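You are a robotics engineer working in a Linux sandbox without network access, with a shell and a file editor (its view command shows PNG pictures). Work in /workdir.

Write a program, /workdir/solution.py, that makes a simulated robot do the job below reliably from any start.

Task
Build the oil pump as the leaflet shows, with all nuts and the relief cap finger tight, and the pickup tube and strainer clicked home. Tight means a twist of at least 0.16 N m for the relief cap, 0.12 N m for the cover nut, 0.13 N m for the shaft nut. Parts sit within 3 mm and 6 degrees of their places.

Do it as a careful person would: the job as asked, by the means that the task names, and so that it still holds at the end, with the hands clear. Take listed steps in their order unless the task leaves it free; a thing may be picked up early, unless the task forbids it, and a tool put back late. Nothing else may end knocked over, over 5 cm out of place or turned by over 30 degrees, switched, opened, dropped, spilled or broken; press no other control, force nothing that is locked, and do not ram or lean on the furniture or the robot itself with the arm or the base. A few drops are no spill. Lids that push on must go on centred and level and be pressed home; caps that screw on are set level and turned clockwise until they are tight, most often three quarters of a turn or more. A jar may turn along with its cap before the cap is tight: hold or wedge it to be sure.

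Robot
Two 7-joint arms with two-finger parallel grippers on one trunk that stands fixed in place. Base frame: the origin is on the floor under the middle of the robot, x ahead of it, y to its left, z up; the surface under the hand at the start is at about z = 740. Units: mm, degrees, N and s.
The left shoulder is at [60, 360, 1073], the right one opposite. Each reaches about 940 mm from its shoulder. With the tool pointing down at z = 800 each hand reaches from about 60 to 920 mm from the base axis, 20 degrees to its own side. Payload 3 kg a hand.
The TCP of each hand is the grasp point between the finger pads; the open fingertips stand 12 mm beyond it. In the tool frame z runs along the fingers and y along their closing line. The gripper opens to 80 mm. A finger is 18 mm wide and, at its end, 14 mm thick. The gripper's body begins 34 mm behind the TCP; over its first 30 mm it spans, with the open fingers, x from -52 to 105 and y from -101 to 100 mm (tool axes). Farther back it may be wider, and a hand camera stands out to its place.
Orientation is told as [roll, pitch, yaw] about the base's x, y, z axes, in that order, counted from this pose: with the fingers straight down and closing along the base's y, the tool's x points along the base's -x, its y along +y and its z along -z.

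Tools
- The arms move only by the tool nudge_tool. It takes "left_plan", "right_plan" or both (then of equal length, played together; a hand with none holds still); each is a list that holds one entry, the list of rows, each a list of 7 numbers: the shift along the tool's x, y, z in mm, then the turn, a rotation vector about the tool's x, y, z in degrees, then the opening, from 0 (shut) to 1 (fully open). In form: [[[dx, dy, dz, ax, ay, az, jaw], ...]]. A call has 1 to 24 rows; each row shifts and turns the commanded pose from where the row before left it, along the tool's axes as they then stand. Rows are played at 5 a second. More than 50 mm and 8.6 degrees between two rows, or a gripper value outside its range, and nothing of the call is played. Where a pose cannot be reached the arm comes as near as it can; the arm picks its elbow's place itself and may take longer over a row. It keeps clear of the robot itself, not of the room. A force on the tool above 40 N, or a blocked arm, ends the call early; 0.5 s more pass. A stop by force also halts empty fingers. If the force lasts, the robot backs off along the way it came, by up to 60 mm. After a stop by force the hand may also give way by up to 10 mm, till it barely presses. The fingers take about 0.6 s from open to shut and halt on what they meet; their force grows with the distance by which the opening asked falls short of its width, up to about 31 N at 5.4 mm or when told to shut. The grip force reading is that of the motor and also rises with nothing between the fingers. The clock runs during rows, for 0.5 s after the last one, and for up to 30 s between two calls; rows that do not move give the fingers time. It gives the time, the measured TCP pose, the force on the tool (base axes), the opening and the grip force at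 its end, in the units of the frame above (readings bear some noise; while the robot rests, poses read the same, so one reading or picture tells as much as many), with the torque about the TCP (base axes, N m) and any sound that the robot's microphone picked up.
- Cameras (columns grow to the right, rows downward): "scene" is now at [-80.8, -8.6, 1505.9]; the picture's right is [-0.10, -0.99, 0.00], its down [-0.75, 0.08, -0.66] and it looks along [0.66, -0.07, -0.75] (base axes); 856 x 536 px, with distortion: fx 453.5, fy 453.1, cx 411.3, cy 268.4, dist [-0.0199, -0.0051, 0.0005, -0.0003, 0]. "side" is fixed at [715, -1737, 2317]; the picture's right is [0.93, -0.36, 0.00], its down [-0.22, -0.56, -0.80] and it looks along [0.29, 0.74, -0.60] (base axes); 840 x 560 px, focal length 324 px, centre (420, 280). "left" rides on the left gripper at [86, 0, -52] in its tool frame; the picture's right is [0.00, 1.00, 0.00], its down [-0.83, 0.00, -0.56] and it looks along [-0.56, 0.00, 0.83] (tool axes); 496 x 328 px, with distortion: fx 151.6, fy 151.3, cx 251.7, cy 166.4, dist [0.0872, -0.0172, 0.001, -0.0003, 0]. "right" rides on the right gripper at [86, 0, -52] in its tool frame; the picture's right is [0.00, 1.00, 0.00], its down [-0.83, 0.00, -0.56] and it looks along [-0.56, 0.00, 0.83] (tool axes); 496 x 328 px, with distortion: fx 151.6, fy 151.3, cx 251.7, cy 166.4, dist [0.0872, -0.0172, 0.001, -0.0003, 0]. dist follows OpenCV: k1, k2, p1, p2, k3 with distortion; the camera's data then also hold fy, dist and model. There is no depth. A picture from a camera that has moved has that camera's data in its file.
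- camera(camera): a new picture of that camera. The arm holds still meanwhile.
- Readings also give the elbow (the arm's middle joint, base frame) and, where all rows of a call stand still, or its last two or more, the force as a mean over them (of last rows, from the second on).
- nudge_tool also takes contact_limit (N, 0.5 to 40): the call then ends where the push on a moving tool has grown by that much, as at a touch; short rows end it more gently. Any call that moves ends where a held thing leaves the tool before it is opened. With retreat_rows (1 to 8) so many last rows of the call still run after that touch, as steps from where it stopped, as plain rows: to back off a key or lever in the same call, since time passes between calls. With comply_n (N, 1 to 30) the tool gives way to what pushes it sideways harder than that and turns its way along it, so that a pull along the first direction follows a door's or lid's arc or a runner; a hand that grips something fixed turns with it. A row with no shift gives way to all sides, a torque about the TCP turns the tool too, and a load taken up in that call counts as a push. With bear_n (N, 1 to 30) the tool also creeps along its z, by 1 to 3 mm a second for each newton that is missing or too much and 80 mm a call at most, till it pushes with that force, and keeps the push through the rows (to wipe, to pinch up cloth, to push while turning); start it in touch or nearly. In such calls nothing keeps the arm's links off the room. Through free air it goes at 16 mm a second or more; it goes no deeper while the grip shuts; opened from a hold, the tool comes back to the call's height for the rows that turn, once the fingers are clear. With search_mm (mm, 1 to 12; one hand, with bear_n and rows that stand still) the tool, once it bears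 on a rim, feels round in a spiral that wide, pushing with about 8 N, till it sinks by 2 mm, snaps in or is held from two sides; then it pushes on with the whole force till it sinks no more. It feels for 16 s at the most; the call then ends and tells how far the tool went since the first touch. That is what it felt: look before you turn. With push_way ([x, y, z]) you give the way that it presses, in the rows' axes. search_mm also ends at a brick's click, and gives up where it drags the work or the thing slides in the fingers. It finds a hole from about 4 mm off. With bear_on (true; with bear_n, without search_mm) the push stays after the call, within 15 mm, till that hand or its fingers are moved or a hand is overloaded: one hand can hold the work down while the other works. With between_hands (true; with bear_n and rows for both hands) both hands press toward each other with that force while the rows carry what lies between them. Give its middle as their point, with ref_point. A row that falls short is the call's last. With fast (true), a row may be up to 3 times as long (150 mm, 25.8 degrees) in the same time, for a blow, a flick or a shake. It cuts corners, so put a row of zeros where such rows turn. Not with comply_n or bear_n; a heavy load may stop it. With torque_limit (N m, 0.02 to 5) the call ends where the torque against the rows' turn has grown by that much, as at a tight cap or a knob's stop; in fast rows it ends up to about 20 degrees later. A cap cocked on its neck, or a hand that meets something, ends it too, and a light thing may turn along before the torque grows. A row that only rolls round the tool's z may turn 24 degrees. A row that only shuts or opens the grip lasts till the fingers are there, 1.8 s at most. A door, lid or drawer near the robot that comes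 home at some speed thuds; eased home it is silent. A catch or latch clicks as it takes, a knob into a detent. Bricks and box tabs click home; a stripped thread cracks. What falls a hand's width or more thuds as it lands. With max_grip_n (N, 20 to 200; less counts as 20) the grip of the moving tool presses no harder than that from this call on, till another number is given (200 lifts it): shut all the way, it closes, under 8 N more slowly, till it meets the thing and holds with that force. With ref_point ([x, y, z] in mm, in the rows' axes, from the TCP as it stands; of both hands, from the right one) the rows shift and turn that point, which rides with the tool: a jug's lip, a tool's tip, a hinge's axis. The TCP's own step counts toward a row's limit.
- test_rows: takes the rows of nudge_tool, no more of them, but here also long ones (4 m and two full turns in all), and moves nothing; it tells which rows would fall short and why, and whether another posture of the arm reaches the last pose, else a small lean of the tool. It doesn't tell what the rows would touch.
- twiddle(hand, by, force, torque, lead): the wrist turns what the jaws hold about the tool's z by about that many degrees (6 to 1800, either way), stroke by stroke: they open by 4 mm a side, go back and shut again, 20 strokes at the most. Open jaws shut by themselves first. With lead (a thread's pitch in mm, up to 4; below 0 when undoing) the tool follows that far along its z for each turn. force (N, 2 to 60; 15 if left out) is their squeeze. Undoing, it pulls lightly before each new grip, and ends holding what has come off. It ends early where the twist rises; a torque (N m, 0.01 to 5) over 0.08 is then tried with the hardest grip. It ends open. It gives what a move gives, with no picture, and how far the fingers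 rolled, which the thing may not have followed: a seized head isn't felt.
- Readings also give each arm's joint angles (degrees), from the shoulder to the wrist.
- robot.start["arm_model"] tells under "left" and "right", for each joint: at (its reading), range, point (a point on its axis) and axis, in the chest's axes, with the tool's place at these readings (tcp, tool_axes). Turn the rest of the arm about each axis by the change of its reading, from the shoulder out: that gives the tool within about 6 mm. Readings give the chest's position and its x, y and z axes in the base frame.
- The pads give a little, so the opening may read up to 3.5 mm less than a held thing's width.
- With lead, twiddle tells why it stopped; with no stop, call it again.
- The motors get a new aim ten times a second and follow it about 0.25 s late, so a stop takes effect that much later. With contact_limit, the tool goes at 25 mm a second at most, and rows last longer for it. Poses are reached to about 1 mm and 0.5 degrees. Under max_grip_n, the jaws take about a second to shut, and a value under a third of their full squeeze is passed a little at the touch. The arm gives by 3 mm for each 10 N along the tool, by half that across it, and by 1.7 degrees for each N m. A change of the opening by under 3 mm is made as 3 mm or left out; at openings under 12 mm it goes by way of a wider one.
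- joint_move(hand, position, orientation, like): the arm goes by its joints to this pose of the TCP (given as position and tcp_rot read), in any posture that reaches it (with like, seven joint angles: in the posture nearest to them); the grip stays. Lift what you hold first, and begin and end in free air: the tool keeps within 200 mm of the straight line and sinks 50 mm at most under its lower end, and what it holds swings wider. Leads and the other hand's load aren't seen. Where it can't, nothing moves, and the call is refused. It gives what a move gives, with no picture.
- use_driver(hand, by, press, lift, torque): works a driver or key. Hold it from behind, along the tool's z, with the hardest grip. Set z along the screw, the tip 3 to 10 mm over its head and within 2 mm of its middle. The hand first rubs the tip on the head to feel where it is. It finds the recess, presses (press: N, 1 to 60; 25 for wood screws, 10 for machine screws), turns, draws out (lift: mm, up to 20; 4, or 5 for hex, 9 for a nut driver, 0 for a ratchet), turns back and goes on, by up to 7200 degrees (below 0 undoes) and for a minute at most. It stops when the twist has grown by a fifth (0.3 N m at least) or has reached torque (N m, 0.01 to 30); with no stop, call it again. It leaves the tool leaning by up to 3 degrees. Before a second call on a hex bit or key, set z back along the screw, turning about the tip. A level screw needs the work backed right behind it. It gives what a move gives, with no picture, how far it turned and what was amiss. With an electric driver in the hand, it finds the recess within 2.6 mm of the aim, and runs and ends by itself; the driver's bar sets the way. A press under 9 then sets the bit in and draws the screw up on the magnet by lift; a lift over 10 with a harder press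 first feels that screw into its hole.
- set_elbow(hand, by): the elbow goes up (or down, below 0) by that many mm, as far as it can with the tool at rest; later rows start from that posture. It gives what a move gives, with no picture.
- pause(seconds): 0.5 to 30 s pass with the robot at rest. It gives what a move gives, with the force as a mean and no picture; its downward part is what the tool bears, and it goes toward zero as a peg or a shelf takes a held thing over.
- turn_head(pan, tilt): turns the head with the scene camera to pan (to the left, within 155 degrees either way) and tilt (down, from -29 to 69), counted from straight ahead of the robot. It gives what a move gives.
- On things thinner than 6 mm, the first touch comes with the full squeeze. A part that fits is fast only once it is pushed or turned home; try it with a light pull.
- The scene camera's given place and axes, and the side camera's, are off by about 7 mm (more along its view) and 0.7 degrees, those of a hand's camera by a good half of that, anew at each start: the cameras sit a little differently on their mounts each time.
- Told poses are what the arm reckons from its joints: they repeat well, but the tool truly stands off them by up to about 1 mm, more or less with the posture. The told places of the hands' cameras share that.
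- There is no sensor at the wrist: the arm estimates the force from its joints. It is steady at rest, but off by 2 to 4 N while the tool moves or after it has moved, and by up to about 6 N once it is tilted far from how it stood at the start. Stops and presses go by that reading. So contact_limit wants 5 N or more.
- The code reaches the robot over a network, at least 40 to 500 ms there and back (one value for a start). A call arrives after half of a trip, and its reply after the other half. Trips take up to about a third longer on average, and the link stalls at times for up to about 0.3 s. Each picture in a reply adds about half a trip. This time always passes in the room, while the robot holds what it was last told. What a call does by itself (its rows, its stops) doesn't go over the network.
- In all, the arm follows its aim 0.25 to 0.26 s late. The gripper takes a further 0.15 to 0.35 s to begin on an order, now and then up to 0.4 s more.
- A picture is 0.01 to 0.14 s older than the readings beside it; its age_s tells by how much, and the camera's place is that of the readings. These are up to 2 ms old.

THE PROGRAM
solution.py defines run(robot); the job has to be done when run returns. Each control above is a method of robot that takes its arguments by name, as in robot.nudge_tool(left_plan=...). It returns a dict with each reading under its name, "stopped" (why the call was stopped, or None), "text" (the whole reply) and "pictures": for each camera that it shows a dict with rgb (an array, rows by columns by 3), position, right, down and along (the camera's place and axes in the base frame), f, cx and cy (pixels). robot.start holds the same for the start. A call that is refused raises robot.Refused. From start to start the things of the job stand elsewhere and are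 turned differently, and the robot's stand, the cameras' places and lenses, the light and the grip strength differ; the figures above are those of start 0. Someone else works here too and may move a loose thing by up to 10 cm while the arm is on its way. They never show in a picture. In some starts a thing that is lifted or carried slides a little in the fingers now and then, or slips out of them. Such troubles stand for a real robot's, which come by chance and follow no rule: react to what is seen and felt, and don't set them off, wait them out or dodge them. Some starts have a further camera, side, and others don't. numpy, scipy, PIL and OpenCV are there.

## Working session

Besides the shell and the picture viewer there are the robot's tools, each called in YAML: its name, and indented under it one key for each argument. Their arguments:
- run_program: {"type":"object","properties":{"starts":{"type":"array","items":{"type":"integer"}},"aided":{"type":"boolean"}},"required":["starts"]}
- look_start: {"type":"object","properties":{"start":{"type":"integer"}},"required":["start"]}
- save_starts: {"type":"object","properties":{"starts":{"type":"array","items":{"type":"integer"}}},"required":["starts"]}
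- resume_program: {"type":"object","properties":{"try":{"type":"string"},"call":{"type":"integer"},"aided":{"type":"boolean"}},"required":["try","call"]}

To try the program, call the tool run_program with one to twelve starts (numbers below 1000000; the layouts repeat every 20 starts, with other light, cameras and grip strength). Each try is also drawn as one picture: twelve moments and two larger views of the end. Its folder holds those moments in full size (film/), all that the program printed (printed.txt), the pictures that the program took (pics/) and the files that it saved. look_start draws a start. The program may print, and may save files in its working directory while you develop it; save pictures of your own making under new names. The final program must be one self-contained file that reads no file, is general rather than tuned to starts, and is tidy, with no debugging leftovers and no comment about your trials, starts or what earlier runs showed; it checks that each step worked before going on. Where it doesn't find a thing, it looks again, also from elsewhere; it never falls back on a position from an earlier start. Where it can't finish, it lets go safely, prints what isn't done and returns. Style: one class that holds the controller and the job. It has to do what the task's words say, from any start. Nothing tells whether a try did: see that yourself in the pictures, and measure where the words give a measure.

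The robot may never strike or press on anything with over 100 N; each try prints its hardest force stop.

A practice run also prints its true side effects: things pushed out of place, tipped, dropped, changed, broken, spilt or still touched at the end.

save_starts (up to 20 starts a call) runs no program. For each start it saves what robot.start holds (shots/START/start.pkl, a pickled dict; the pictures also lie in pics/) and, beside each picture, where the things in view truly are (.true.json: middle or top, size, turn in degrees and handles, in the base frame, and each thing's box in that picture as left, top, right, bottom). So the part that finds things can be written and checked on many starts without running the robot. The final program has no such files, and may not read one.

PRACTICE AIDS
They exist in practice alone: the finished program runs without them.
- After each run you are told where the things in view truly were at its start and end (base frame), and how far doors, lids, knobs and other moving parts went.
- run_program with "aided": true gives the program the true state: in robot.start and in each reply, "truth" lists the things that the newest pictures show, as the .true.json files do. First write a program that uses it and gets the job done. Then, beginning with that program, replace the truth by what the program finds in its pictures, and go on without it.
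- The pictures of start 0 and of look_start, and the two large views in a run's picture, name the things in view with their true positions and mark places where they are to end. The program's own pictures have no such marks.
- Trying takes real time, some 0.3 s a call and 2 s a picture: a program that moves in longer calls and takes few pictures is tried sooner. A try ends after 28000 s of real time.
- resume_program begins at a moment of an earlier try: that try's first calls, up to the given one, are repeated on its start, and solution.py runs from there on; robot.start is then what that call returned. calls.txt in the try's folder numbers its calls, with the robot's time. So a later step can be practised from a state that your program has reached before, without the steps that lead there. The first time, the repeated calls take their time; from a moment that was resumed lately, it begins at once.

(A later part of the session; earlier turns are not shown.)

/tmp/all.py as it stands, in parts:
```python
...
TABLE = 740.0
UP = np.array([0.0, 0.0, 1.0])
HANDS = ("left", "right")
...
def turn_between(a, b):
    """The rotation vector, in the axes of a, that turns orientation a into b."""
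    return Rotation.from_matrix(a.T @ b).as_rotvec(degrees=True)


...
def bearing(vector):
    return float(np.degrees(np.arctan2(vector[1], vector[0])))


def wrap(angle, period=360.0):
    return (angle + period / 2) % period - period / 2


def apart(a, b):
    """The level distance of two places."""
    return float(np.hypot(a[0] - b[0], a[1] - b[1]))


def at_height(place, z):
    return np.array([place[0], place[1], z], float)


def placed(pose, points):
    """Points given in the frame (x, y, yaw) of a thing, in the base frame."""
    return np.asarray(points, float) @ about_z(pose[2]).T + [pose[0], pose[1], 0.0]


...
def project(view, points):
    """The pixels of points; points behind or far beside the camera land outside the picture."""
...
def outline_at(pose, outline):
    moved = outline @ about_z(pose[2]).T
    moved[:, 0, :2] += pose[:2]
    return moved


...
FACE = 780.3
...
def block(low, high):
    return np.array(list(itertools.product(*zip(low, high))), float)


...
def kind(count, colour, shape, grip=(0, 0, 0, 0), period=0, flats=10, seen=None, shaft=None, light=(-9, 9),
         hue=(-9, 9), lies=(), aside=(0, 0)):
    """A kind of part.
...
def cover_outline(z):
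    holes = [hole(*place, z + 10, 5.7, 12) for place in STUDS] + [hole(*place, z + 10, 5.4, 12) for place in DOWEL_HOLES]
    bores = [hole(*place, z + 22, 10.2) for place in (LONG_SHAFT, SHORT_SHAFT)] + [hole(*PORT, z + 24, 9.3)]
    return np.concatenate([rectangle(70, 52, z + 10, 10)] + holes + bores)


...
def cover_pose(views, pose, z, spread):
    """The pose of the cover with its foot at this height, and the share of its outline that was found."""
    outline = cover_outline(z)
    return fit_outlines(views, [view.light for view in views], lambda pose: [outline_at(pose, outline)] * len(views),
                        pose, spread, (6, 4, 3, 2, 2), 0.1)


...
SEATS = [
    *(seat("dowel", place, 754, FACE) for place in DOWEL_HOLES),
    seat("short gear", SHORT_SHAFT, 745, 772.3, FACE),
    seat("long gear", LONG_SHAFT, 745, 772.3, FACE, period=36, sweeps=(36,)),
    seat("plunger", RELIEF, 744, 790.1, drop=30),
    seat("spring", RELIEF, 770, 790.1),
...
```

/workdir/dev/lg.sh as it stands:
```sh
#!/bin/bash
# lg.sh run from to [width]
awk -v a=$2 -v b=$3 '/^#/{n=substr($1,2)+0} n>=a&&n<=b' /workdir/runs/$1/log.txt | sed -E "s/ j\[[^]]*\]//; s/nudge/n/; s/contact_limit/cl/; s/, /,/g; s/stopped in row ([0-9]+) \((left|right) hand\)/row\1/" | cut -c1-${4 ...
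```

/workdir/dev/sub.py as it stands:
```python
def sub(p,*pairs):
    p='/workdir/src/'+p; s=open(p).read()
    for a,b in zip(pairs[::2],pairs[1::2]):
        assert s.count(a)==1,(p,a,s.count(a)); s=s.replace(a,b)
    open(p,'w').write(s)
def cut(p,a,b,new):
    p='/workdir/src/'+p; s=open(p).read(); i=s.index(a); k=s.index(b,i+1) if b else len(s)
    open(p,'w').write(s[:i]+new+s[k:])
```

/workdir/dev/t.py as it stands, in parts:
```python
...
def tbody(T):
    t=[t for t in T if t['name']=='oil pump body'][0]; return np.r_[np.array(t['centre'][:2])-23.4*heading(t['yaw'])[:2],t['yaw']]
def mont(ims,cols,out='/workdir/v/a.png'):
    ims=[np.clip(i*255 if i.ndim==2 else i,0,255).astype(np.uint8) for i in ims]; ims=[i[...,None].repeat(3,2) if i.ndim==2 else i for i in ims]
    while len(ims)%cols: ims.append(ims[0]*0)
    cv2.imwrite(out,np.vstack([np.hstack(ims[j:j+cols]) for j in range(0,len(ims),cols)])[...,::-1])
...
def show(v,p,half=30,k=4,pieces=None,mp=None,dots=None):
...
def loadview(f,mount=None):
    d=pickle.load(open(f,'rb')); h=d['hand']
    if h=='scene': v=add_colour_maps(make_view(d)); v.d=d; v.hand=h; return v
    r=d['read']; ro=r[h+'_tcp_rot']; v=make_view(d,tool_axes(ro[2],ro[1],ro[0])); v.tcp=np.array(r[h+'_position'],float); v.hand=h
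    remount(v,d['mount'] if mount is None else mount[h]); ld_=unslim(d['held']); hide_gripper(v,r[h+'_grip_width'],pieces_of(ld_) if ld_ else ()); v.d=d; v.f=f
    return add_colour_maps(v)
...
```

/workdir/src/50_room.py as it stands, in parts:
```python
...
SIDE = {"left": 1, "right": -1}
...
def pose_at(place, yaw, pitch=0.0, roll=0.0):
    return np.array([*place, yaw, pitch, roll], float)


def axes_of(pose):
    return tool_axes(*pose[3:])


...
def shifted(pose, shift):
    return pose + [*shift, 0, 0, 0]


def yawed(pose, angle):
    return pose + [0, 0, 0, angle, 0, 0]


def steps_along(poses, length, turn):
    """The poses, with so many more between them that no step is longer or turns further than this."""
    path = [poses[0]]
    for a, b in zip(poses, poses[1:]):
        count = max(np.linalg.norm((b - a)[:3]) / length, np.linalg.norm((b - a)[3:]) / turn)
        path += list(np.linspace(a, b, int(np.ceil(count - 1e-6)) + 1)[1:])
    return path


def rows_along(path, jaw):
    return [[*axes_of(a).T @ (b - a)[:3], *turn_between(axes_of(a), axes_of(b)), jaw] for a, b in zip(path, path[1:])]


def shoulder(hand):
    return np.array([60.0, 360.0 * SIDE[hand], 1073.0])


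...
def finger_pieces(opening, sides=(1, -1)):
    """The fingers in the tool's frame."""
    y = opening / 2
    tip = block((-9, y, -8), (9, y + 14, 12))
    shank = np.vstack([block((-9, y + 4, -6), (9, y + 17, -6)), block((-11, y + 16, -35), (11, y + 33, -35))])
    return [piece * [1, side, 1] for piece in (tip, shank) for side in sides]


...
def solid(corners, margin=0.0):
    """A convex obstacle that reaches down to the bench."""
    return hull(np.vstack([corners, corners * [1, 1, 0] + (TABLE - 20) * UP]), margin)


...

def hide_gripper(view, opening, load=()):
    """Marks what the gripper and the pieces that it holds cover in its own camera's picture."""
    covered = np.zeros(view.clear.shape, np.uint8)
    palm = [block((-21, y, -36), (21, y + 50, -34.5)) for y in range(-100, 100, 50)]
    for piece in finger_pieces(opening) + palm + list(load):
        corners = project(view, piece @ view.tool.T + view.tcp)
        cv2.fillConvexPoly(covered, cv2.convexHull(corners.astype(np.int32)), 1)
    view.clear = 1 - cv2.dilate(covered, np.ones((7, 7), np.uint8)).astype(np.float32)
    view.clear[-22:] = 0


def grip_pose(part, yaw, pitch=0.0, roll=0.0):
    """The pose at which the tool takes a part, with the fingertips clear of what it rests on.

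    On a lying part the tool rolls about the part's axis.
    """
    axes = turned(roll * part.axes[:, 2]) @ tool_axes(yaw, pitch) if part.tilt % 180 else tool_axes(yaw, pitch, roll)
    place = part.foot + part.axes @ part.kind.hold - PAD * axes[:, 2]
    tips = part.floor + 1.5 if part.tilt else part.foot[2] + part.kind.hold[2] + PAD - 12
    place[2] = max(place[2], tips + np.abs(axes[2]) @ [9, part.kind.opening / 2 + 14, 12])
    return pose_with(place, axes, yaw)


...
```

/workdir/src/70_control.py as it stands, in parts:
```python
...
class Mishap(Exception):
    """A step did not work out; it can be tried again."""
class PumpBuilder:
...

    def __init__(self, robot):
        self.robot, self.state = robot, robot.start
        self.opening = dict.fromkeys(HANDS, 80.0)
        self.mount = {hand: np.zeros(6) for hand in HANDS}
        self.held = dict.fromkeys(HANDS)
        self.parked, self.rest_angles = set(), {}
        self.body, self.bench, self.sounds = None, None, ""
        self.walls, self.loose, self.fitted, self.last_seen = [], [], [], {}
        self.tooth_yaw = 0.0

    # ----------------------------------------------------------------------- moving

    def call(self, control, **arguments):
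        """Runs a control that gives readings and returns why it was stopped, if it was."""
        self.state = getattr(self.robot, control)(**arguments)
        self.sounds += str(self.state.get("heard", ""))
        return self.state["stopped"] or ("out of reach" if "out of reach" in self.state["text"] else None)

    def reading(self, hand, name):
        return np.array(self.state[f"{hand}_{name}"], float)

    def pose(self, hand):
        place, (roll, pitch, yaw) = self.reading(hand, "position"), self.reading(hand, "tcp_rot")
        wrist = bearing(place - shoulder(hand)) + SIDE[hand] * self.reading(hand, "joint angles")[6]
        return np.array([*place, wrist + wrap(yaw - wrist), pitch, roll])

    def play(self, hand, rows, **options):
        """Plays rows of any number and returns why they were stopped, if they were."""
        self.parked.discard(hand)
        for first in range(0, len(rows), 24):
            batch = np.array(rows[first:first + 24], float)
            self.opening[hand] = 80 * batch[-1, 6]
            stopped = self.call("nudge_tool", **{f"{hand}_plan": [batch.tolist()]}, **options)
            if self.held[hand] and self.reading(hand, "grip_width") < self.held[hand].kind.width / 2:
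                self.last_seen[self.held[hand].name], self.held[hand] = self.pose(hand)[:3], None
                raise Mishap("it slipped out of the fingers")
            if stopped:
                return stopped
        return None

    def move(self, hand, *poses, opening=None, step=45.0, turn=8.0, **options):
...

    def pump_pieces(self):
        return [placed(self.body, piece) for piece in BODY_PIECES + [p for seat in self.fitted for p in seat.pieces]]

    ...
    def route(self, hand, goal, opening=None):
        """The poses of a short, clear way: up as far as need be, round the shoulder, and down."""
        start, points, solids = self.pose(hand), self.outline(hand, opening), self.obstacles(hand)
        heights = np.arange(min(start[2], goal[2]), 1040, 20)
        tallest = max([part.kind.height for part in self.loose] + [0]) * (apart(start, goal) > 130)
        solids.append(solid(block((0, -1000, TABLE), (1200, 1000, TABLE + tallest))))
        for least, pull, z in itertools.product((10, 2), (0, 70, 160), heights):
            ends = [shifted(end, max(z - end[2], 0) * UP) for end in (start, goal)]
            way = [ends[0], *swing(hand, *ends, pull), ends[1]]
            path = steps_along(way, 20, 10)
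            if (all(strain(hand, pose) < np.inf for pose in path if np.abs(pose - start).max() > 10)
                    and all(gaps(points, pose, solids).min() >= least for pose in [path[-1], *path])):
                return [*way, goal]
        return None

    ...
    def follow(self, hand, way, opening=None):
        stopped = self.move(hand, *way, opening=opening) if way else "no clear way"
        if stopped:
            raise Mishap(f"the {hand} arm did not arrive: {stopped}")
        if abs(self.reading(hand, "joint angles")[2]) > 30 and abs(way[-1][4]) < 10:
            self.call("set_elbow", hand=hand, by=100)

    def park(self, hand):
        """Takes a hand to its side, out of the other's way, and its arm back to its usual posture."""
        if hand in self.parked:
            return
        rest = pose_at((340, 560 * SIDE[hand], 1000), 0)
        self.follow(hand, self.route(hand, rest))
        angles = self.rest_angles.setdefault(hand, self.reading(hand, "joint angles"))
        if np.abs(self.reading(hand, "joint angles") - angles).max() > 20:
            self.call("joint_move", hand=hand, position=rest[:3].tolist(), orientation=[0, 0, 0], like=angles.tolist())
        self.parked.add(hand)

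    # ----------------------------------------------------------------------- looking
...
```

```bash
cd /workdir; grep -h -B1 "search_mm" runs/024_start6[047]/log.txt | grep -v "^--" | sed -E "s/ j\[[^]]*\]//; s/nudge/n/; s/contact_limit/cl/; s/, /,/g; s/\{'bear_n.*\]\}//; s/stopped in row ([0-9]+) \((left|right) hand\)/row\1/; s/'stopped in row.*//; s/the (left|right) tool went since the first touch//" | awk 'NR%2==1{printf "%s %s  -> ", $1,$5} NR%2==0{$2="";$3="";$4="";$6="";print}' | cut -c1-220; grep -h -o "hand out of reach.*" runs/024_start60/log.txt | sort | uniq -c | sort -rn | head -3
```

```text
#119 [674.2,-31.6,820.5]  -> #120    [673.5,-31.5,795.9]  F[-0.5,0.9,1.1] M0.02 w8.8 row3: it sank and bears again,or is held from two sides [': [-0.7,0.5,-24.3]',
#242 [603.4,-19.0,838.7]  -> #243    [600.7,-18.3,820.1]  F[0.8,-0.9,-2.9] M-0.1 w13.7 row3: it sank and bears again,or is held from two sides [': [-3.3,1.1,-18.4]',
#341 [718.2,-24.1,812.0]  -> #342    [717.1,-23.3,809.7]  F[-1.0,-0.3,0.2] M-0.03 w29.5 row3: it sank and bears again,or is held from two sides [': [-1.1,0.7,-2.4]',
#529 [680.3,16.1,817.4]  -> #530    [679.3,16.7,814.4]  F[-0.8,-1.1,1.6] M-0.17 w15.4 row3: it sank and bears again,or is held from two sides [': [-1.2,0.5,-2.8]',
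#854 [563.6,-55.7,818.5]  -> #855    [563.7,-55.7,818.3]  F[-2.3,-1.8,3.3] M-0.1 w15.1 row3: it sank and bears again,or is held from two sides [': [0.0,0.0,-0.2]',
#856 [563.6,-55.7,818.3]  -> #857    [563.6,-55.8,818.2]  F[-0.5,0.6,1.9] M-0.13 w15.1 row3: it sank and bears again,or is held from two sides [': [-0.1,-0.1,-0.1]',
#858 [563.6,-55.8,818.2]  -> #859    [563.5,-56.0,817.9]  F[-1.9,-0.6,2.2] M-0.07 w15.1 row3: it sank and bears again,or is held from two sides [': [0.0,-0.1,-0.2]',
#860 [563.5,-55.9,817.9]  -> #861    [563.5,-56.0,817.7]  F[-2.1,-1.0,2.9] M-0.06 w15.1 row3: it sank and bears again,or is held from two sides [': [-0.1,-0.1,-0.2]',
#862 [563.5,-56.0,817.7]  -> #863    [563.4,-56.1,817.5]  F[-1.3,-0.9,2.6] M-0.13 w15.2 row3: it sank and bears again,or is held from two sides [': [-0.1,-0.1,-0.1]',
#864 [563.4,-56.1,817.5]  -> #865    [563.3,-56.2,817.4]  F[-0.9,-0.1,2.1] M-0.11 w15.2 row3: it sank and bears again,or is held from two sides [': [-0.1,0.0,-0.1]',
#753 [634.9,-207.5,819.1]  -> #754    [634.4,-208.2,816.7]  F[0.6,-0.3,1.7] M0.18 w15.1 row3: it sank and bears again,or is held from two sides [': [-0.3,-0.2,-1.8]',
#977 [562.0,-182.6,818.3]  -> #978    [561.7,-183.7,815.1]  F[0.5,0.8,1.3] M0.07 w15.4 row3: it sank and bears again,or is held from two sides [': [-0.5,-0.7,-2.4]',
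#1105 [672.3,-103.1,818.1]  -> #1106    [672.2,-103.3,818.0]  F[1.8,2.4,2.4] M0.02 w15.1 row3: it sank and bears again,or is held from two sides [': [-0.2,-0.1,-0.1]',
#1107 [672.1,-103.3,818.0]  -> #1108    [672.0,-103.3,817.8]  F[1.3,2.3,2.4] M0.03 w15.1 row3: it sank and bears again,or is held from two sides [': [-0.1,-0.1,-0.1]',
#1109 [672.0,-103.3,817.8]  -> #1110    [671.9,-103.4,817.6]  F[0.6,1.4,2.9] M0.02 w15.1 row3: it sank and bears again,or is held from two sides [': [-0.1,-0.1,-0.2]',
#1111 [671.9,-103.4,817.7]  -> #1112    [671.9,-103.3,817.5]  F[2.1,1.7,2.9] M0.02 w15.1 row3: it sank and bears again,or is held from two sides [': [-0.1,-0.1,-0.1]',
#1113 [671.9,-103.3,817.5]  -> #1114    [671.6,-103.4,817.3]  F[0.7,2.0,2.1] M0.01 w15.1 row3: it sank and bears again,or is held from two sides [': [-0.2,-0.1,-0.2]',
#1115 [671.6,-103.4,817.3]  -> #1116    [671.3,-103.7,817.0]  F[0.6,0.7,2.2] M0.02 w15.1 row3: it sank and bears again,or is held from two sides [': [-0.4,-0.2,-0.2]',
#1313 [609.4,-157.3,860.5]  -> #1314    [608.9,-158.3,859.6]  F[0.7,0.4,0.4] M0.07 w18.1 row3: it sank and bears again,or is held from two sides [': [-0.5,-1.2,-0.8]',
#1249 [533.4,-32.5,818.4]  -> #1250    [531.3,-33.8,818.8]  F[0.4,-0.6,-1.9] M0.02 w15.2 row3: it sank and bears again,or is held from two sides [': [-2.4,-1.4,0.6]',
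#1251 [531.5,-33.4,818.5]  -> #1252    [533.5,-31.5,818.4]  F[-1.4,-1.9,-1.4] M0.13 w15.2 row3: it sank and bears again,or is held from two sides [': [2.0,1.9,0.0]',
#1253 [533.4,-31.6,818.3]  -> #1254    [531.5,-32.4,818.8]  F[0.8,-2.6,-1.1] M0.03 w15.2 row3: it sank and bears again,or is held from two sides [': [-2.2,-0.9,0.4]',
#1255 [531.7,-32.5,818.4]  -> #1256    [533.3,-31.2,818.4]  F[-0.3,-1.7,0.5] M-0.06 w15.2 row3: it sank and bears again,or is held from two sides [': [1.5,1.3,0.2]',
#1257 [533.3,-31.4,818.3]  -> #1258    [533.9,-33.7,819.0]  F[0.7,0.4,-0.8] M-0.02 w15.2 row3: it sank and bears again,or is held from two sides [': [0.6,-2.5,0.6]',
#1259 [533.3,-33.3,818.1]  -> #1260    [533.2,-31.1,818.4]  F[1.3,-0.1,-3.3] M-0.14 w15.2 row3: it sank and bears again,or is held from two sides [': [-0.3,2.1,0.2]',
#1289 [534.8,-33.7,818.6]  -> #1290    [531.6,-33.1,818.4]  F[1.9,-1.7,0.0] M0.01 w15.5 row3: it sank and bears again,or is held from two sides [': [-3.2,0.7,-0.2]',
#1291 [531.9,-33.0,818.3]  -> #1292    [534.5,-34.0,817.7]  F[0.6,-0.6,1.4] M-0.02 w15.5 row3: it sank and bears again,or is held from two sides [': [2.3,-0.6,-0.2]',
#1293 [534.6,-33.9,817.7]  -> #1294    [531.9,-32.7,817.7]  F[2.2,-1.2,0.7] M-0.03 w15.5 row3: it sank and bears again,or is held from two sides [': [-2.6,1.2,0.1]',
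#1295 [532.1,-32.7,817.5]  -> #1296    [534.5,-32.4,817.4]  F[0.4,-1.1,-0.8] M-0.03 w15.5 row3: it sank and bears again,or is held from two sides [': [2.2,0.3,-0.2]',
#1297 [534.5,-32.6,817.4]  -> #1298    [531.8,-33.0,817.7]  F[2.2,-1.6,-0.3] M0.03 w15.5 row3: it sank and bears again,or is held from two sides [': [-2.8,-0.2,0.3]',
#1299 [532.0,-33.1,817.6]  -> #1300    [533.5,-34.8,817.8]  F[-0.8,0.4,1.4] M-0.01 w15.5 row3: it sank and bears again,or is held from two sides [': [1.3,-1.6,0.2]',
#1330 [534.9,-34.0,818.6]  -> #1331    [532.0,-32.8,818.1]  F[1.5,0.5,1.1] M0.0 w15.5 row3: it sank and bears again,or is held from two sides [': [-2.8,0.9,-0.5]',
#1332 [532.2,-32.9,818.0]  -> #1333    [535.5,-32.6,817.7]  F[-1.3,-0.2,3.0] M0.06 w15.5 row3: it sank and bears again,or is held from two sides [': [3.1,0.7,0.0]',
      6 hand out of reach, approached as far as the arm can: row 1']
```

```bash
cd /workdir; dev/lg.sh 024_start60 1522 1559 130 | grep -v "n1 .*w3[123]" | grep -v "pause0 l"; ls runs/024_start60 | grep -v pkl
```

```text
#1522 t2459.6 n1 r [604.9,-21.2,874.5] [0.0,0.0,-162.5] F[-1.6,-1.5,1.1] M-0.17 w18.4   
#1523 t2460.9 n3 r [604.3,-21.4,865.5] [0.0,0.0,-163.0] F[-1.8,-1.3,2.2] M-0.1 w18.4 {'cl': 7}  
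#1524 t2461.8 n1 r [604.3,-21.4,865.7] [0.0,0.0,-163.0] F[-1.8,-1.4,2.1] M-0.14 w18.4   
#1525 t2463.7 n6 r [604.9,-21.0,857.5] [-0.2,0.0,-163.0] F[-1.3,1.1,3.4] M-0.02 w18.4 {'cl': 7}  
#1526 t2468.1 n12 r [604.6,-21.0,856.3] [0.3,0.2,-43.0] F[-3.3,0.8,8.1] M-0.15 w18.4 {'bear_n': 8,'torque_limit': 0.4}  
#1528 t2475.7 n23 r [604.6,-21.3,853.4] [0.1,0.2,-43.1] F[-1.3,0.6,3.7] M-0.29 w18.4 {'torque_limit': 0.4}  
#1529 t2482.6 n23 r [604.2,-21.4,853.8] [0.3,0.0,-42.7] F[-2.5,-2.8,2.3] M-0.27 w18.4 {'torque_limit': 0.4}  
#1530 t2489.3 n22 r [604.5,-21.6,853.1] [0.2,0.0,-42.9] F[-2.1,-0.3,0.8] M-0.27 w18.4 {'torque_limit': 0.4}  
#1531 t2495.8 n23 r [604.6,-21.6,853.0] [0.2,0.2,-42.9] F[-2.9,-0.7,1.4] M-0.19 w18.1 {'torque_limit': 0.4}  
#1532 t2502.3 n23 r [604.6,-21.4,852.1] [0.2,0.2,-42.8] F[-3.2,0.6,0.7] M-0.17 w18.1 {'torque_limit': 0.4}  
#1533 t2508.6 n22 r [604.5,-21.4,850.5] [0.1,0.1,-43.0] F[-1.6,-1.3,1.5] M-0.22 w18.4 {'torque_limit': 0.4}  
#1534 t2515.3 n23 r [604.8,-21.2,850.2] [0.0,0.1,-42.9] F[-2.8,-0.3,1.8] M-0.32 w18.1 {'torque_limit': 0.4}  
#1535 t2521.8 n17 r [604.7,-21.3,849.2] [0.1,0.1,119.9] F[-2.4,-0.4,1.0] M-0.16 w18.4 {'torque_limit': 0.4}  
#1537 t2526.0 n11 r [605.0,-98.3,848.8] [-0.5,-58.0,90.6] F[-1.3,2.2,0.8] M-0.02 w0.0   
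#1538 t2528.2 n7 r [605.2,-71.7,832.6] [0.1,-58.3,89.8] F[-1.4,2.2,0.9] M0.03 w0.0 {'cl': 10}  
#1539 t2530.5 n8 r [604.9,-63.4,827.5] [0.1,-58.3,89.8] F[-0.6,-0.7,-0.3] M0.05 w0.0 {'cl': 6} row8: touch ["stopped in row 8 (rig
#1540 t2531.8 n3 r [605.6,-62.6,827.1] [0.0,-57.7,89.8] F[-7.1,-15.1,14.6] M0.0 w0.0 {'bear_n': 20,'bear_on': True}  ['right_still
#1541 t2536.2 n18 l [605.0,-21.6,874.8] [0.2,-19.9,-59.8] F[1.2,0.1,1.6] M-0.26 w33.4   ['right_still pressing with: 20']
> tighten
#1542 t2537.5 n3 l [604.6,-21.1,850.3] [-0.3,-19.8,-60.1] F[0.6,0.0,-0.3] M-0.22 w33.4   ['right_still pressing with: 20']
#1546 t2541.5 n1 l [605.3,-20.9,849.6] [-0.4,-20.1,-59.6] F[3.5,-0.3,1.0] M-0.15 w18.2   ['right_still pressing with: 20']
#1547 t2542.6 n2 l [604.8,-21.2,849.5] [-0.3,-20.0,-74.5] F[-0.4,0.2,-0.4] M-0.29 w18.2   ['right_still pressing with: 20']
#1548 t2543.7 n2 l [604.3,-21.3,849.4] [-0.3,-20.0,-89.6] F[0.4,0.0,-0.8] M-0.21 w18.2   ['right_still pressing with: 20']
#1549 t2544.8 n2 l [604.0,-21.2,849.7] [-0.3,-20.2,-104.8] F[-3.8,1.8,-0.4] M-0.27 w18.2   ['right_still pressing with: 20']
#1550 t2545.9 n2 l [603.5,-21.1,849.7] [-0.3,-20.3,-118.8] F[-3.3,2.2,1.0] M0.11 w18.5   ['right_still pressing with: 20']
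#1551 t2547.1 pause0 r [605.1,-62.3,827.7] [0.0,-57.7,89.7] F[-7.0,-15.2,16.2] M-0.01 w0.0 {'seconds': 0.5}  ['right_still pressin
> tight
#1554 t2555.0 n20 l [347.4,563.1,996.9] [-0.3,-0.3,-0.7] F[0.4,-1.9,1.0] M-0.13 w31.4   ['right_still pressing with: 20']
#1555 t2557.1 joint0 l [340.4,559.8,999.8] [0.3,0.1,0.0] F[0.1,-0.5,-0.4] M-0.25 w31.4 {'position': [340.0,560.0,1000.0],'orientat
#1556 t2558.6 n4 r [604.5,-87.6,843.1] [0.6,-57.7,89.5] F[-0.2,1.5,1.1] M-0.07 w0.0   
> DONE shaft nut
> FIT tube 16
#1557 t2561.9 n10 r [624.3,18.9,859.4] [-0.2,-0.1,87.0] F[-1.0,0.4,1.9] M-0.19 w0.0   
#1558 camera right body
#1559 t2564.0 n4 r [603.5,14.3,857.3] [-0.1,-0.2,117.6] F[-1.4,-1.0,1.5] M-0.2 w0.0   
calls.txt
film
film.png
log.txt
pics
printed.txt
solution.py
```

```bash
cd /workdir; cat > dev/s3.py <<'E'
import re,sys,glob,ast
import numpy as np
D=[]
for run in sorted(glob.glob(f'/workdir/runs/{sys.argv[1]}_*')):
    L=open(run+'/log.txt').read().split('\n'); last={}
    for i,l in enumerate(L):
        m=re.match(r'#(\d+) t([\d.]+) ([a-z_]+?)(\d+) (\w) (\[.*?\]) (\[.*?\]) F(\[.*?\]) M([-\d.]+) w([\d.]+)',l)
        if not m: continue
        if m[3]=='pause': last[m[5]]=(int(m[1]),float(m[9]),float(m[10]))
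        elif m[5] in last and last[m[5]][0]==int(m[1])-1:
            D.append((run[-2:],int(m[1]),round(last[m[5]][1]-float(m[9]),2),last[m[5]][2],L[i+1].startswith('> tight')))
d=np.array([x[2] for x in D if not x[4]]); print(len(d),np.histogram(d,np.arange(-.3,.31,.03)))
print([x[:4] for x in D if x[4]]); print([x[:4] for x in D if not x[4] and abs(x[2])>.075])
E
python dev/s3.py 024
```

```text
150 (array([ 0,  0,  0,  0,  0,  0,  0,  3,  6, 42, 50, 23,  7,  8,  6,  4,  0,
        1,  0,  0]), array([-3.00000000e-01, -2.70000000e-01, -2.40000000e-01, -2.10000000e-01,
       -1.80000000e-01, -1.50000000e-01, -1.20000000e-01, -9.00000000e-02,
       -6.00000000e-02, -3.00000000e-02, -2.77555756e-16,  3.00000000e-02,
        6.00000000e-02,  9.00000000e-02,  1.20000000e-01,  1.50000000e-01,
        1.80000000e-01,  2.10000000e-01,  2.40000000e-01,  2.70000000e-01,
        3.00000000e-01]))
[('60', 434, 0.83, 32.4), ('60', 831, 0.22, 16.4), ('60', 1200, 0.33, 16.2), ('60', 1345, 0.23, 16.4), ('60', 1475, 0.35, 16.4), ('60', 1552, 0.32, 18.5), ('64', 387, 0.59, 32.5), ('64', 729, 0.18, 16.4), ('64', 955, 0.18, 16.2), ('64', 1084, 0.17, 16.4), ('64', 1264, 0.23, 15.4), ('64', 1350, 0.3, 18.3), ('67', 359, 0.26, 29.5), ('67', 668, 0.18, 16.8), ('67', 859, 0.2, 15.5), ('67', 1407, 0.25, 16.5)]
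[('60', 664, 0.09, 20.0), ('60', 827, 0.1, 15.4), ('60', 958, 0.1, 20.0), ('60', 1164, 0.11, 15.4), ('60', 1282, 0.16, 15.4), ('60', 1330, 0.11, 15.1), ('60', 1341, 0.11, 15.2), ('64', 379, 0.21, 29.5), ('64', 622, 0.12, 15.4), ('64', 725, 0.13, 15.5), ('64', 951, 0.14, 15.4), ('67', 355, 0.17, 29.5), ('67', 629, 0.14, 15.5), ('67', 664, 0.15, 15.2), ('67', 1030, -0.09, 20.0), ('67', 1072, -0.09, 20.0), ('67', 1093, 0.12, 15.5), ('67', 1356, 0.12, 16.5), ('67', 1372, 0.08, 16.5), ('67', 1376, 0.09, 17.5), ('67', 1390, 0.16, 16.5), ('67', 1394, 0.1, 17.5)]
```

```bash
cd /workdir; cp -r src /tmp/src024; cat > /tmp/e1.py <<'E'
exec(open('/workdir/dev/sub.py').read())
cut('50_room.py','def rows_along','def shoulder','''def row_between(a, b, opening):
    return [*axes_of(a).T @ (b - a)[:3], *turn_between(axes_of(a), axes_of(b)), opening / 80]


''')
sub('50_room.py','''def yawed(pose, angle):''','''def lifted(pose, z):
    return pose_at(at_height(pose, z), *pose[3:])


def yawed(pose, angle):''')
cut('50_room.py','def hide_gripper','def grip_pose','''def hide(view, pieces):
    """Marks what convex pieces cover in a picture."""
    covered = np.zeros(view.clear.shape, np.uint8)
    for piece in pieces:
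        cv2.fillConvexPoly(covered, cv2.convexHull(project(view, piece).astype(np.int32)), 1)
    view.clear *= 1 - cv2.dilate(covered, np.ones((7, 7), np.uint8))


def hide_gripper(view, opening, load=()):
    """Marks what the gripper and the pieces that it holds cover in its own camera's picture."""
    palm = [block((-21, y, -36), (21, y + 50, -34.5)) for y in range(-100, 100, 50)]
    hide(view, [piece @ view.tool.T + view.tcp for piece in finger_pieces(opening) + palm + list(load)])
    view.clear[-22:] = 0


''')
cut('70_control.py','    def __init__','    def pump_pieces','''    def __init__(self, robot):
        self.robot, self.state = robot, robot.start
        self.aim = {hand: self.pose(hand) for hand in HANDS}
        self.opening = dict.fromkeys(HANDS, 80.0)
        self.mount = {hand: np.zeros(6) for hand in HANDS}
        self.held = dict.fromkeys(HANDS)
        self.parked, self.rest_angles, self.sounds = set(), {}, ""
        self.body = self.bench = self.lost_at = self.begun = None
        self.walls, self.loose, self.fitted = [], [], []

    # ----------------------------------------------------------------------- moving

    def call(self, control, **arguments):
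        """Runs a control that gives readings and returns why it was stopped, if it was."""
        self.state = getattr(self.robot, control)(**arguments)
        self.sounds += str(self.state.get("heard", ""))
        return self.state["stopped"] or ("out of reach" if "out of reach" in self.state["text"] else None)

    def reading(self, hand, name):
        return np.array(self.state[f"{hand}_{name}"], float)

    def pose(self, hand):
        place, (roll, pitch, yaw) = self.reading(hand, "position"), self.reading(hand, "tcp_rot")
        wrist = bearing(place - shoulder(hand)) + SIDE[hand] * self.reading(hand, "joint angles")[6]
        return np.array([*place, wrist + wrap(yaw - wrist), pitch, roll])

    def play(self, hand, legs, step=45.0, turn=8.0, **options):
        """Takes a hand along legs, each a pose and an opening, and returns why it was stopped, if it was.

        Rows count from the commanded pose, so that is kept as the hand's aim.
        """
        self.parked.discard(hand)
        stops = [(self.aim[hand], None)]
        for goal, opening in legs:
            stops += [(pose, opening) for pose in steps_along([stops[-1][0], goal], step, turn)[1:] or [goal]]
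        for first in range(0, len(stops) - 1, 24):
            batch = stops[first:first + 25]
            rows = [row_between(a, b, opening) for (a, _), (b, opening) in zip(batch, batch[1:])]
            stopped = self.call("nudge_tool", **{f"{hand}_plan": [rows]}, **options)
            self.aim[hand], self.opening[hand] = self.pose(hand) if stopped else batch[-1][0], batch[-1][1]
            if self.held[hand] and self.reading(hand, "grip_width") < self.held[hand].kind.width / 2:
                self.lost_at, self.held[hand] = self.pose(hand)[:3], None
                raise Mishap("it slipped out of the fingers")
            if stopped:
                return stopped
        return None

    def move(self, hand, *poses, opening=None, **options):
        opening = self.opening[hand] if opening is None else opening
        corners = steps_along([self.aim[hand], *poses], 1e4, 1e4)
        return self.play(hand, [(pose, opening) for pose in corners[1:] or corners], **options)

    def shift(self, hand, vector, **options):
        return self.move(hand, shifted(self.aim[hand], vector), **options)

    def lower(self, hand, z):
        """Lowers a hand gently to a height, or till it touches something."""
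        return self.move(hand, lifted(self.aim[hand], z), step=2, contact_limit=7)

    def set_jaws(self, hand, opening):
        self.move(hand, opening=opening)

''')
sub('70_control.py','''        start, points, solids = self.pose(hand), self.outline''','''        start, points, solids = self.aim[hand], self.outline''',
'''        tallest = max([part.kind.height for part in self.loose] + [0]) * (apart(start, goal) > 130)
        solids.append(solid(block((0, -1000, TABLE), (1200, 1000, TABLE + tallest))))
''','''        if apart(start, goal) > 130 and self.loose:
            solids.append(solid(block((0, -1000, TABLE), (1200, 1000, max(map(top_of, self.loose))))))
''',
'''            ends = [shifted(end, max(z - end[2], 0) * UP) for end in (start, goal)]''','''            ends = [lifted(end, max(z, end[2])) for end in (start, goal)]''',
'''        if abs(self.reading(hand, "joint angles")[2]) > 30''','''        drift = self.pose(hand)[:3] - self.aim[hand][:3]
        self.aim[hand] = shifted(self.aim[hand], drift if np.linalg.norm(drift) > 3 else drift / 4)
        if abs(self.reading(hand, "joint angles")[2]) > 30''',
'''like=angles.tolist())
''','''like=angles.tolist())
            self.aim[hand] = rest
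''')
sub('50_room.py','''        count = max(np.linalg.norm((b - a)[:3]) / length, np.linalg.norm((b - a)[3:]) / turn)
        path += list(np.linspace(a, b, int(np.ceil(count - 1e-6)) + 1)[1:])''','''        count = max(np.linalg.norm((b - a)[:3]) / length, np.linalg.norm((b - a)[3:]) / turn)
        path += list(np.linspace(a, b, int(np.ceil(count - 1e-9)) + 1)[1:])''')
E
python /tmp/e1.py; cat > dev/s4.py <<'E'
exec(open('/workdir/dev/t.py').read())
ims=[]
for R in sorted(glob.glob('/workdir/runs/024_start6[047]')):
  for f in sorted(glob.glob(R+'/*_body.pkl')):
    v=loadview(f); d=v.d
    if d['nfit']<8: continue
    try: tb=tbody(d['truth'])
    except: continue
    a,sa=cover_pose([v],d['body'],FACE+.2,(4,4,3))
    hide(v,[placed(d['body'],p) for s in SEATS[8:d['nfit']] for p in s.pieces])
    b,sb=cover_pose([v],d['body'],FACE+.2,(4,4,3))
    e=lambda x:wrap(tb-x).round(1)
    print(R[-2:],os.path.basename(f)[:4],d['hand'][0],d['nfit'],e(a),round(sa,2),e(b),round(sb,2))
    if R[-2:]=='60' and len(ims)<40: ims.append(show(v,at_height(b,FACE),100,2,dots=outline_at(b,cover_outline(FACE+.2))[:,0]))
mont(ims[1:13],4)
E
python dev/s4.py | awk '$4<17 || NR%5==0'
```

```text
60 0476 l 8 [-0.6  1.7 -0.4] 0.68 [-0.6  1.7 -0.4] 0.68
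60 0496 l 9 [-0.9  1.6 -0.4] 0.66 [-0.9  1.6 -0.4] 0.73
60 0521 l 10 [-1.   1.5 -0.4] 0.61 [-0.9  1.6 -0.4] 0.7
60 0849 r 11 [-0.8  1.3  0.4] 0.62 [-0.8  1.3  0.4] 0.75
60 0883 r 11 [-0.6  1.4  0.4] 0.6 [-0.7  1.4  0.4] 0.74
60 1218 r 12 [0.2 1.6 0.1] 0.53 [0.3 1.5 0. ] 0.75
60 1362 r 13 [-0.4  1.7  0.6] 0.52 [-0.4  1.6  0.6] 0.8
60 1494 r 14 [-2.   1.6 -0.5] 0.5 [-0.5  1.5 -0.2] 0.81
60 1521 r 15 [-0.5  1.4 -0.1] 0.45 [-0.5  1.6 -0.4] 0.83
60 1558 r 16 [-0.5  1.5  0.1] 0.38 [-0.4  1.5  0.1] 0.65
60 1560 r 16 [-0.5  1.1  0. ] 0.43 [-0.5  1.1  0. ] 0.65
60 1562 r 16 [-0.   1.7  0.1] 0.56 [0.  1.8 0.1] 0.89
60 1610 r 17 [0.2 1.5 0.2] 0.44 [0.2 1.5 0.2] 0.73
60 1656 r 17 [-0.6  1.3 -0.3] 0.29 [-0.5  1.3 -0.3] 0.32
60 1697 r 17 [ 0.9  0.1 -1.9] 0.22 [-0.2  1.   0.1] 0.28
64 0446 r 8 [ 0.2 -0.7  0.1] 0.81 [ 0.2 -0.7  0.1] 0.81
64 0481 r 9 [ 0.2 -0.9  0. ] 0.78 [ 0.2 -0.9  0. ] 0.86
64 0504 l 10 [ 1.  -0.4  0. ] 0.62 [ 1.  -0.4  0. ] 0.74
64 0746 r 11 [ 0.6 -0.8  0.4] 0.61 [ 0.6 -0.8  0.4] 0.79
64 0969 r 12 [-0.  -0.8 -0.2] 0.57 [-0.  -0.8 -0.2] 0.84
64 1101 r 13 [-0.1 -0.5 -0.2] 0.57 [-0.1 -0.6 -0.2] 0.88
64 1135 r 13 [-0.  -0.3 -0.2] 0.6 [-0.  -0.2 -0.2] 0.88
64 1275 r 14 [ 0.6 -0.3 -0.2] 0.53 [ 0.6 -0.4 -0.2] 0.91
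64 1305 r 15 [ 0.6 -0.1 -0.3] 0.39 [ 0.5 -0.1 -0.4] 0.59
64 1307 r 15 [ 0.6 -0.2 -0.4] 0.43 [ 0.5 -0.2 -0.4] 0.6
64 1309 r 15 [ 0.7 -0.2 -0.3] 0.52 [ 0.6 -0.  -0.3] 0.74
64 1359 l 16 [ 1.5 -0.6  0.1] 0.41 [ 1.5 -0.5 -0.2] 0.92
64 1361 l 16 [ 0.9 -0.9 -0. ] 0.38 [ 0.8 -1.  -0. ] 0.74
64 1363 l 16 [ 0.9 -0.8 -0.2] 0.49 [ 0.9 -0.8 -0.3] 0.79
64 1435 r 17 [ 1.9 -0.4 -2. ] 0.22 [ 0.9 -1.  -0.1] 0.31
64 1457 r 17 [ 0.7 -0.9 -0.1] 0.27 [ 0.9 -0.8  0.3] 0.31
64 1500 r 17 [ 1.3 -0.6 -1.8] 0.22 [ 0.5 -1.1 -0.2] 0.31
67 0398 r 8 [ 1.4  1.  -0.1] 0.79 [ 1.4  1.  -0.1] 0.79
67 0420 l 9 [0.6 1.8 0. ] 0.73 [0.6 1.8 0. ] 0.81
67 0449 r 10 [ 1.3  1.2 -0.1] 0.68 [ 1.3  1.2 -0.1] 0.77
67 0681 l 11 [ 0.6  1.3 -0. ] 0.64 [0.6 1.3 0. ] 0.82
67 0871 r 12 [ 1.3  0.5 -0. ] 0.62 [ 1.4  0.5 -0. ] 0.88
67 1245 r 12 [ 1.6  0.8 -0.1] 0.58 [ 1.7  0.8 -0.1] 0.82
67 1281 l 12 [ 0.9  1.2 -0. ] 0.55 [0.9 1.2 0. ] 0.85
67 1322 l 12 [ 0.9  1.4 -0. ] 0.55 [ 0.9  1.4 -0. ] 0.79
```

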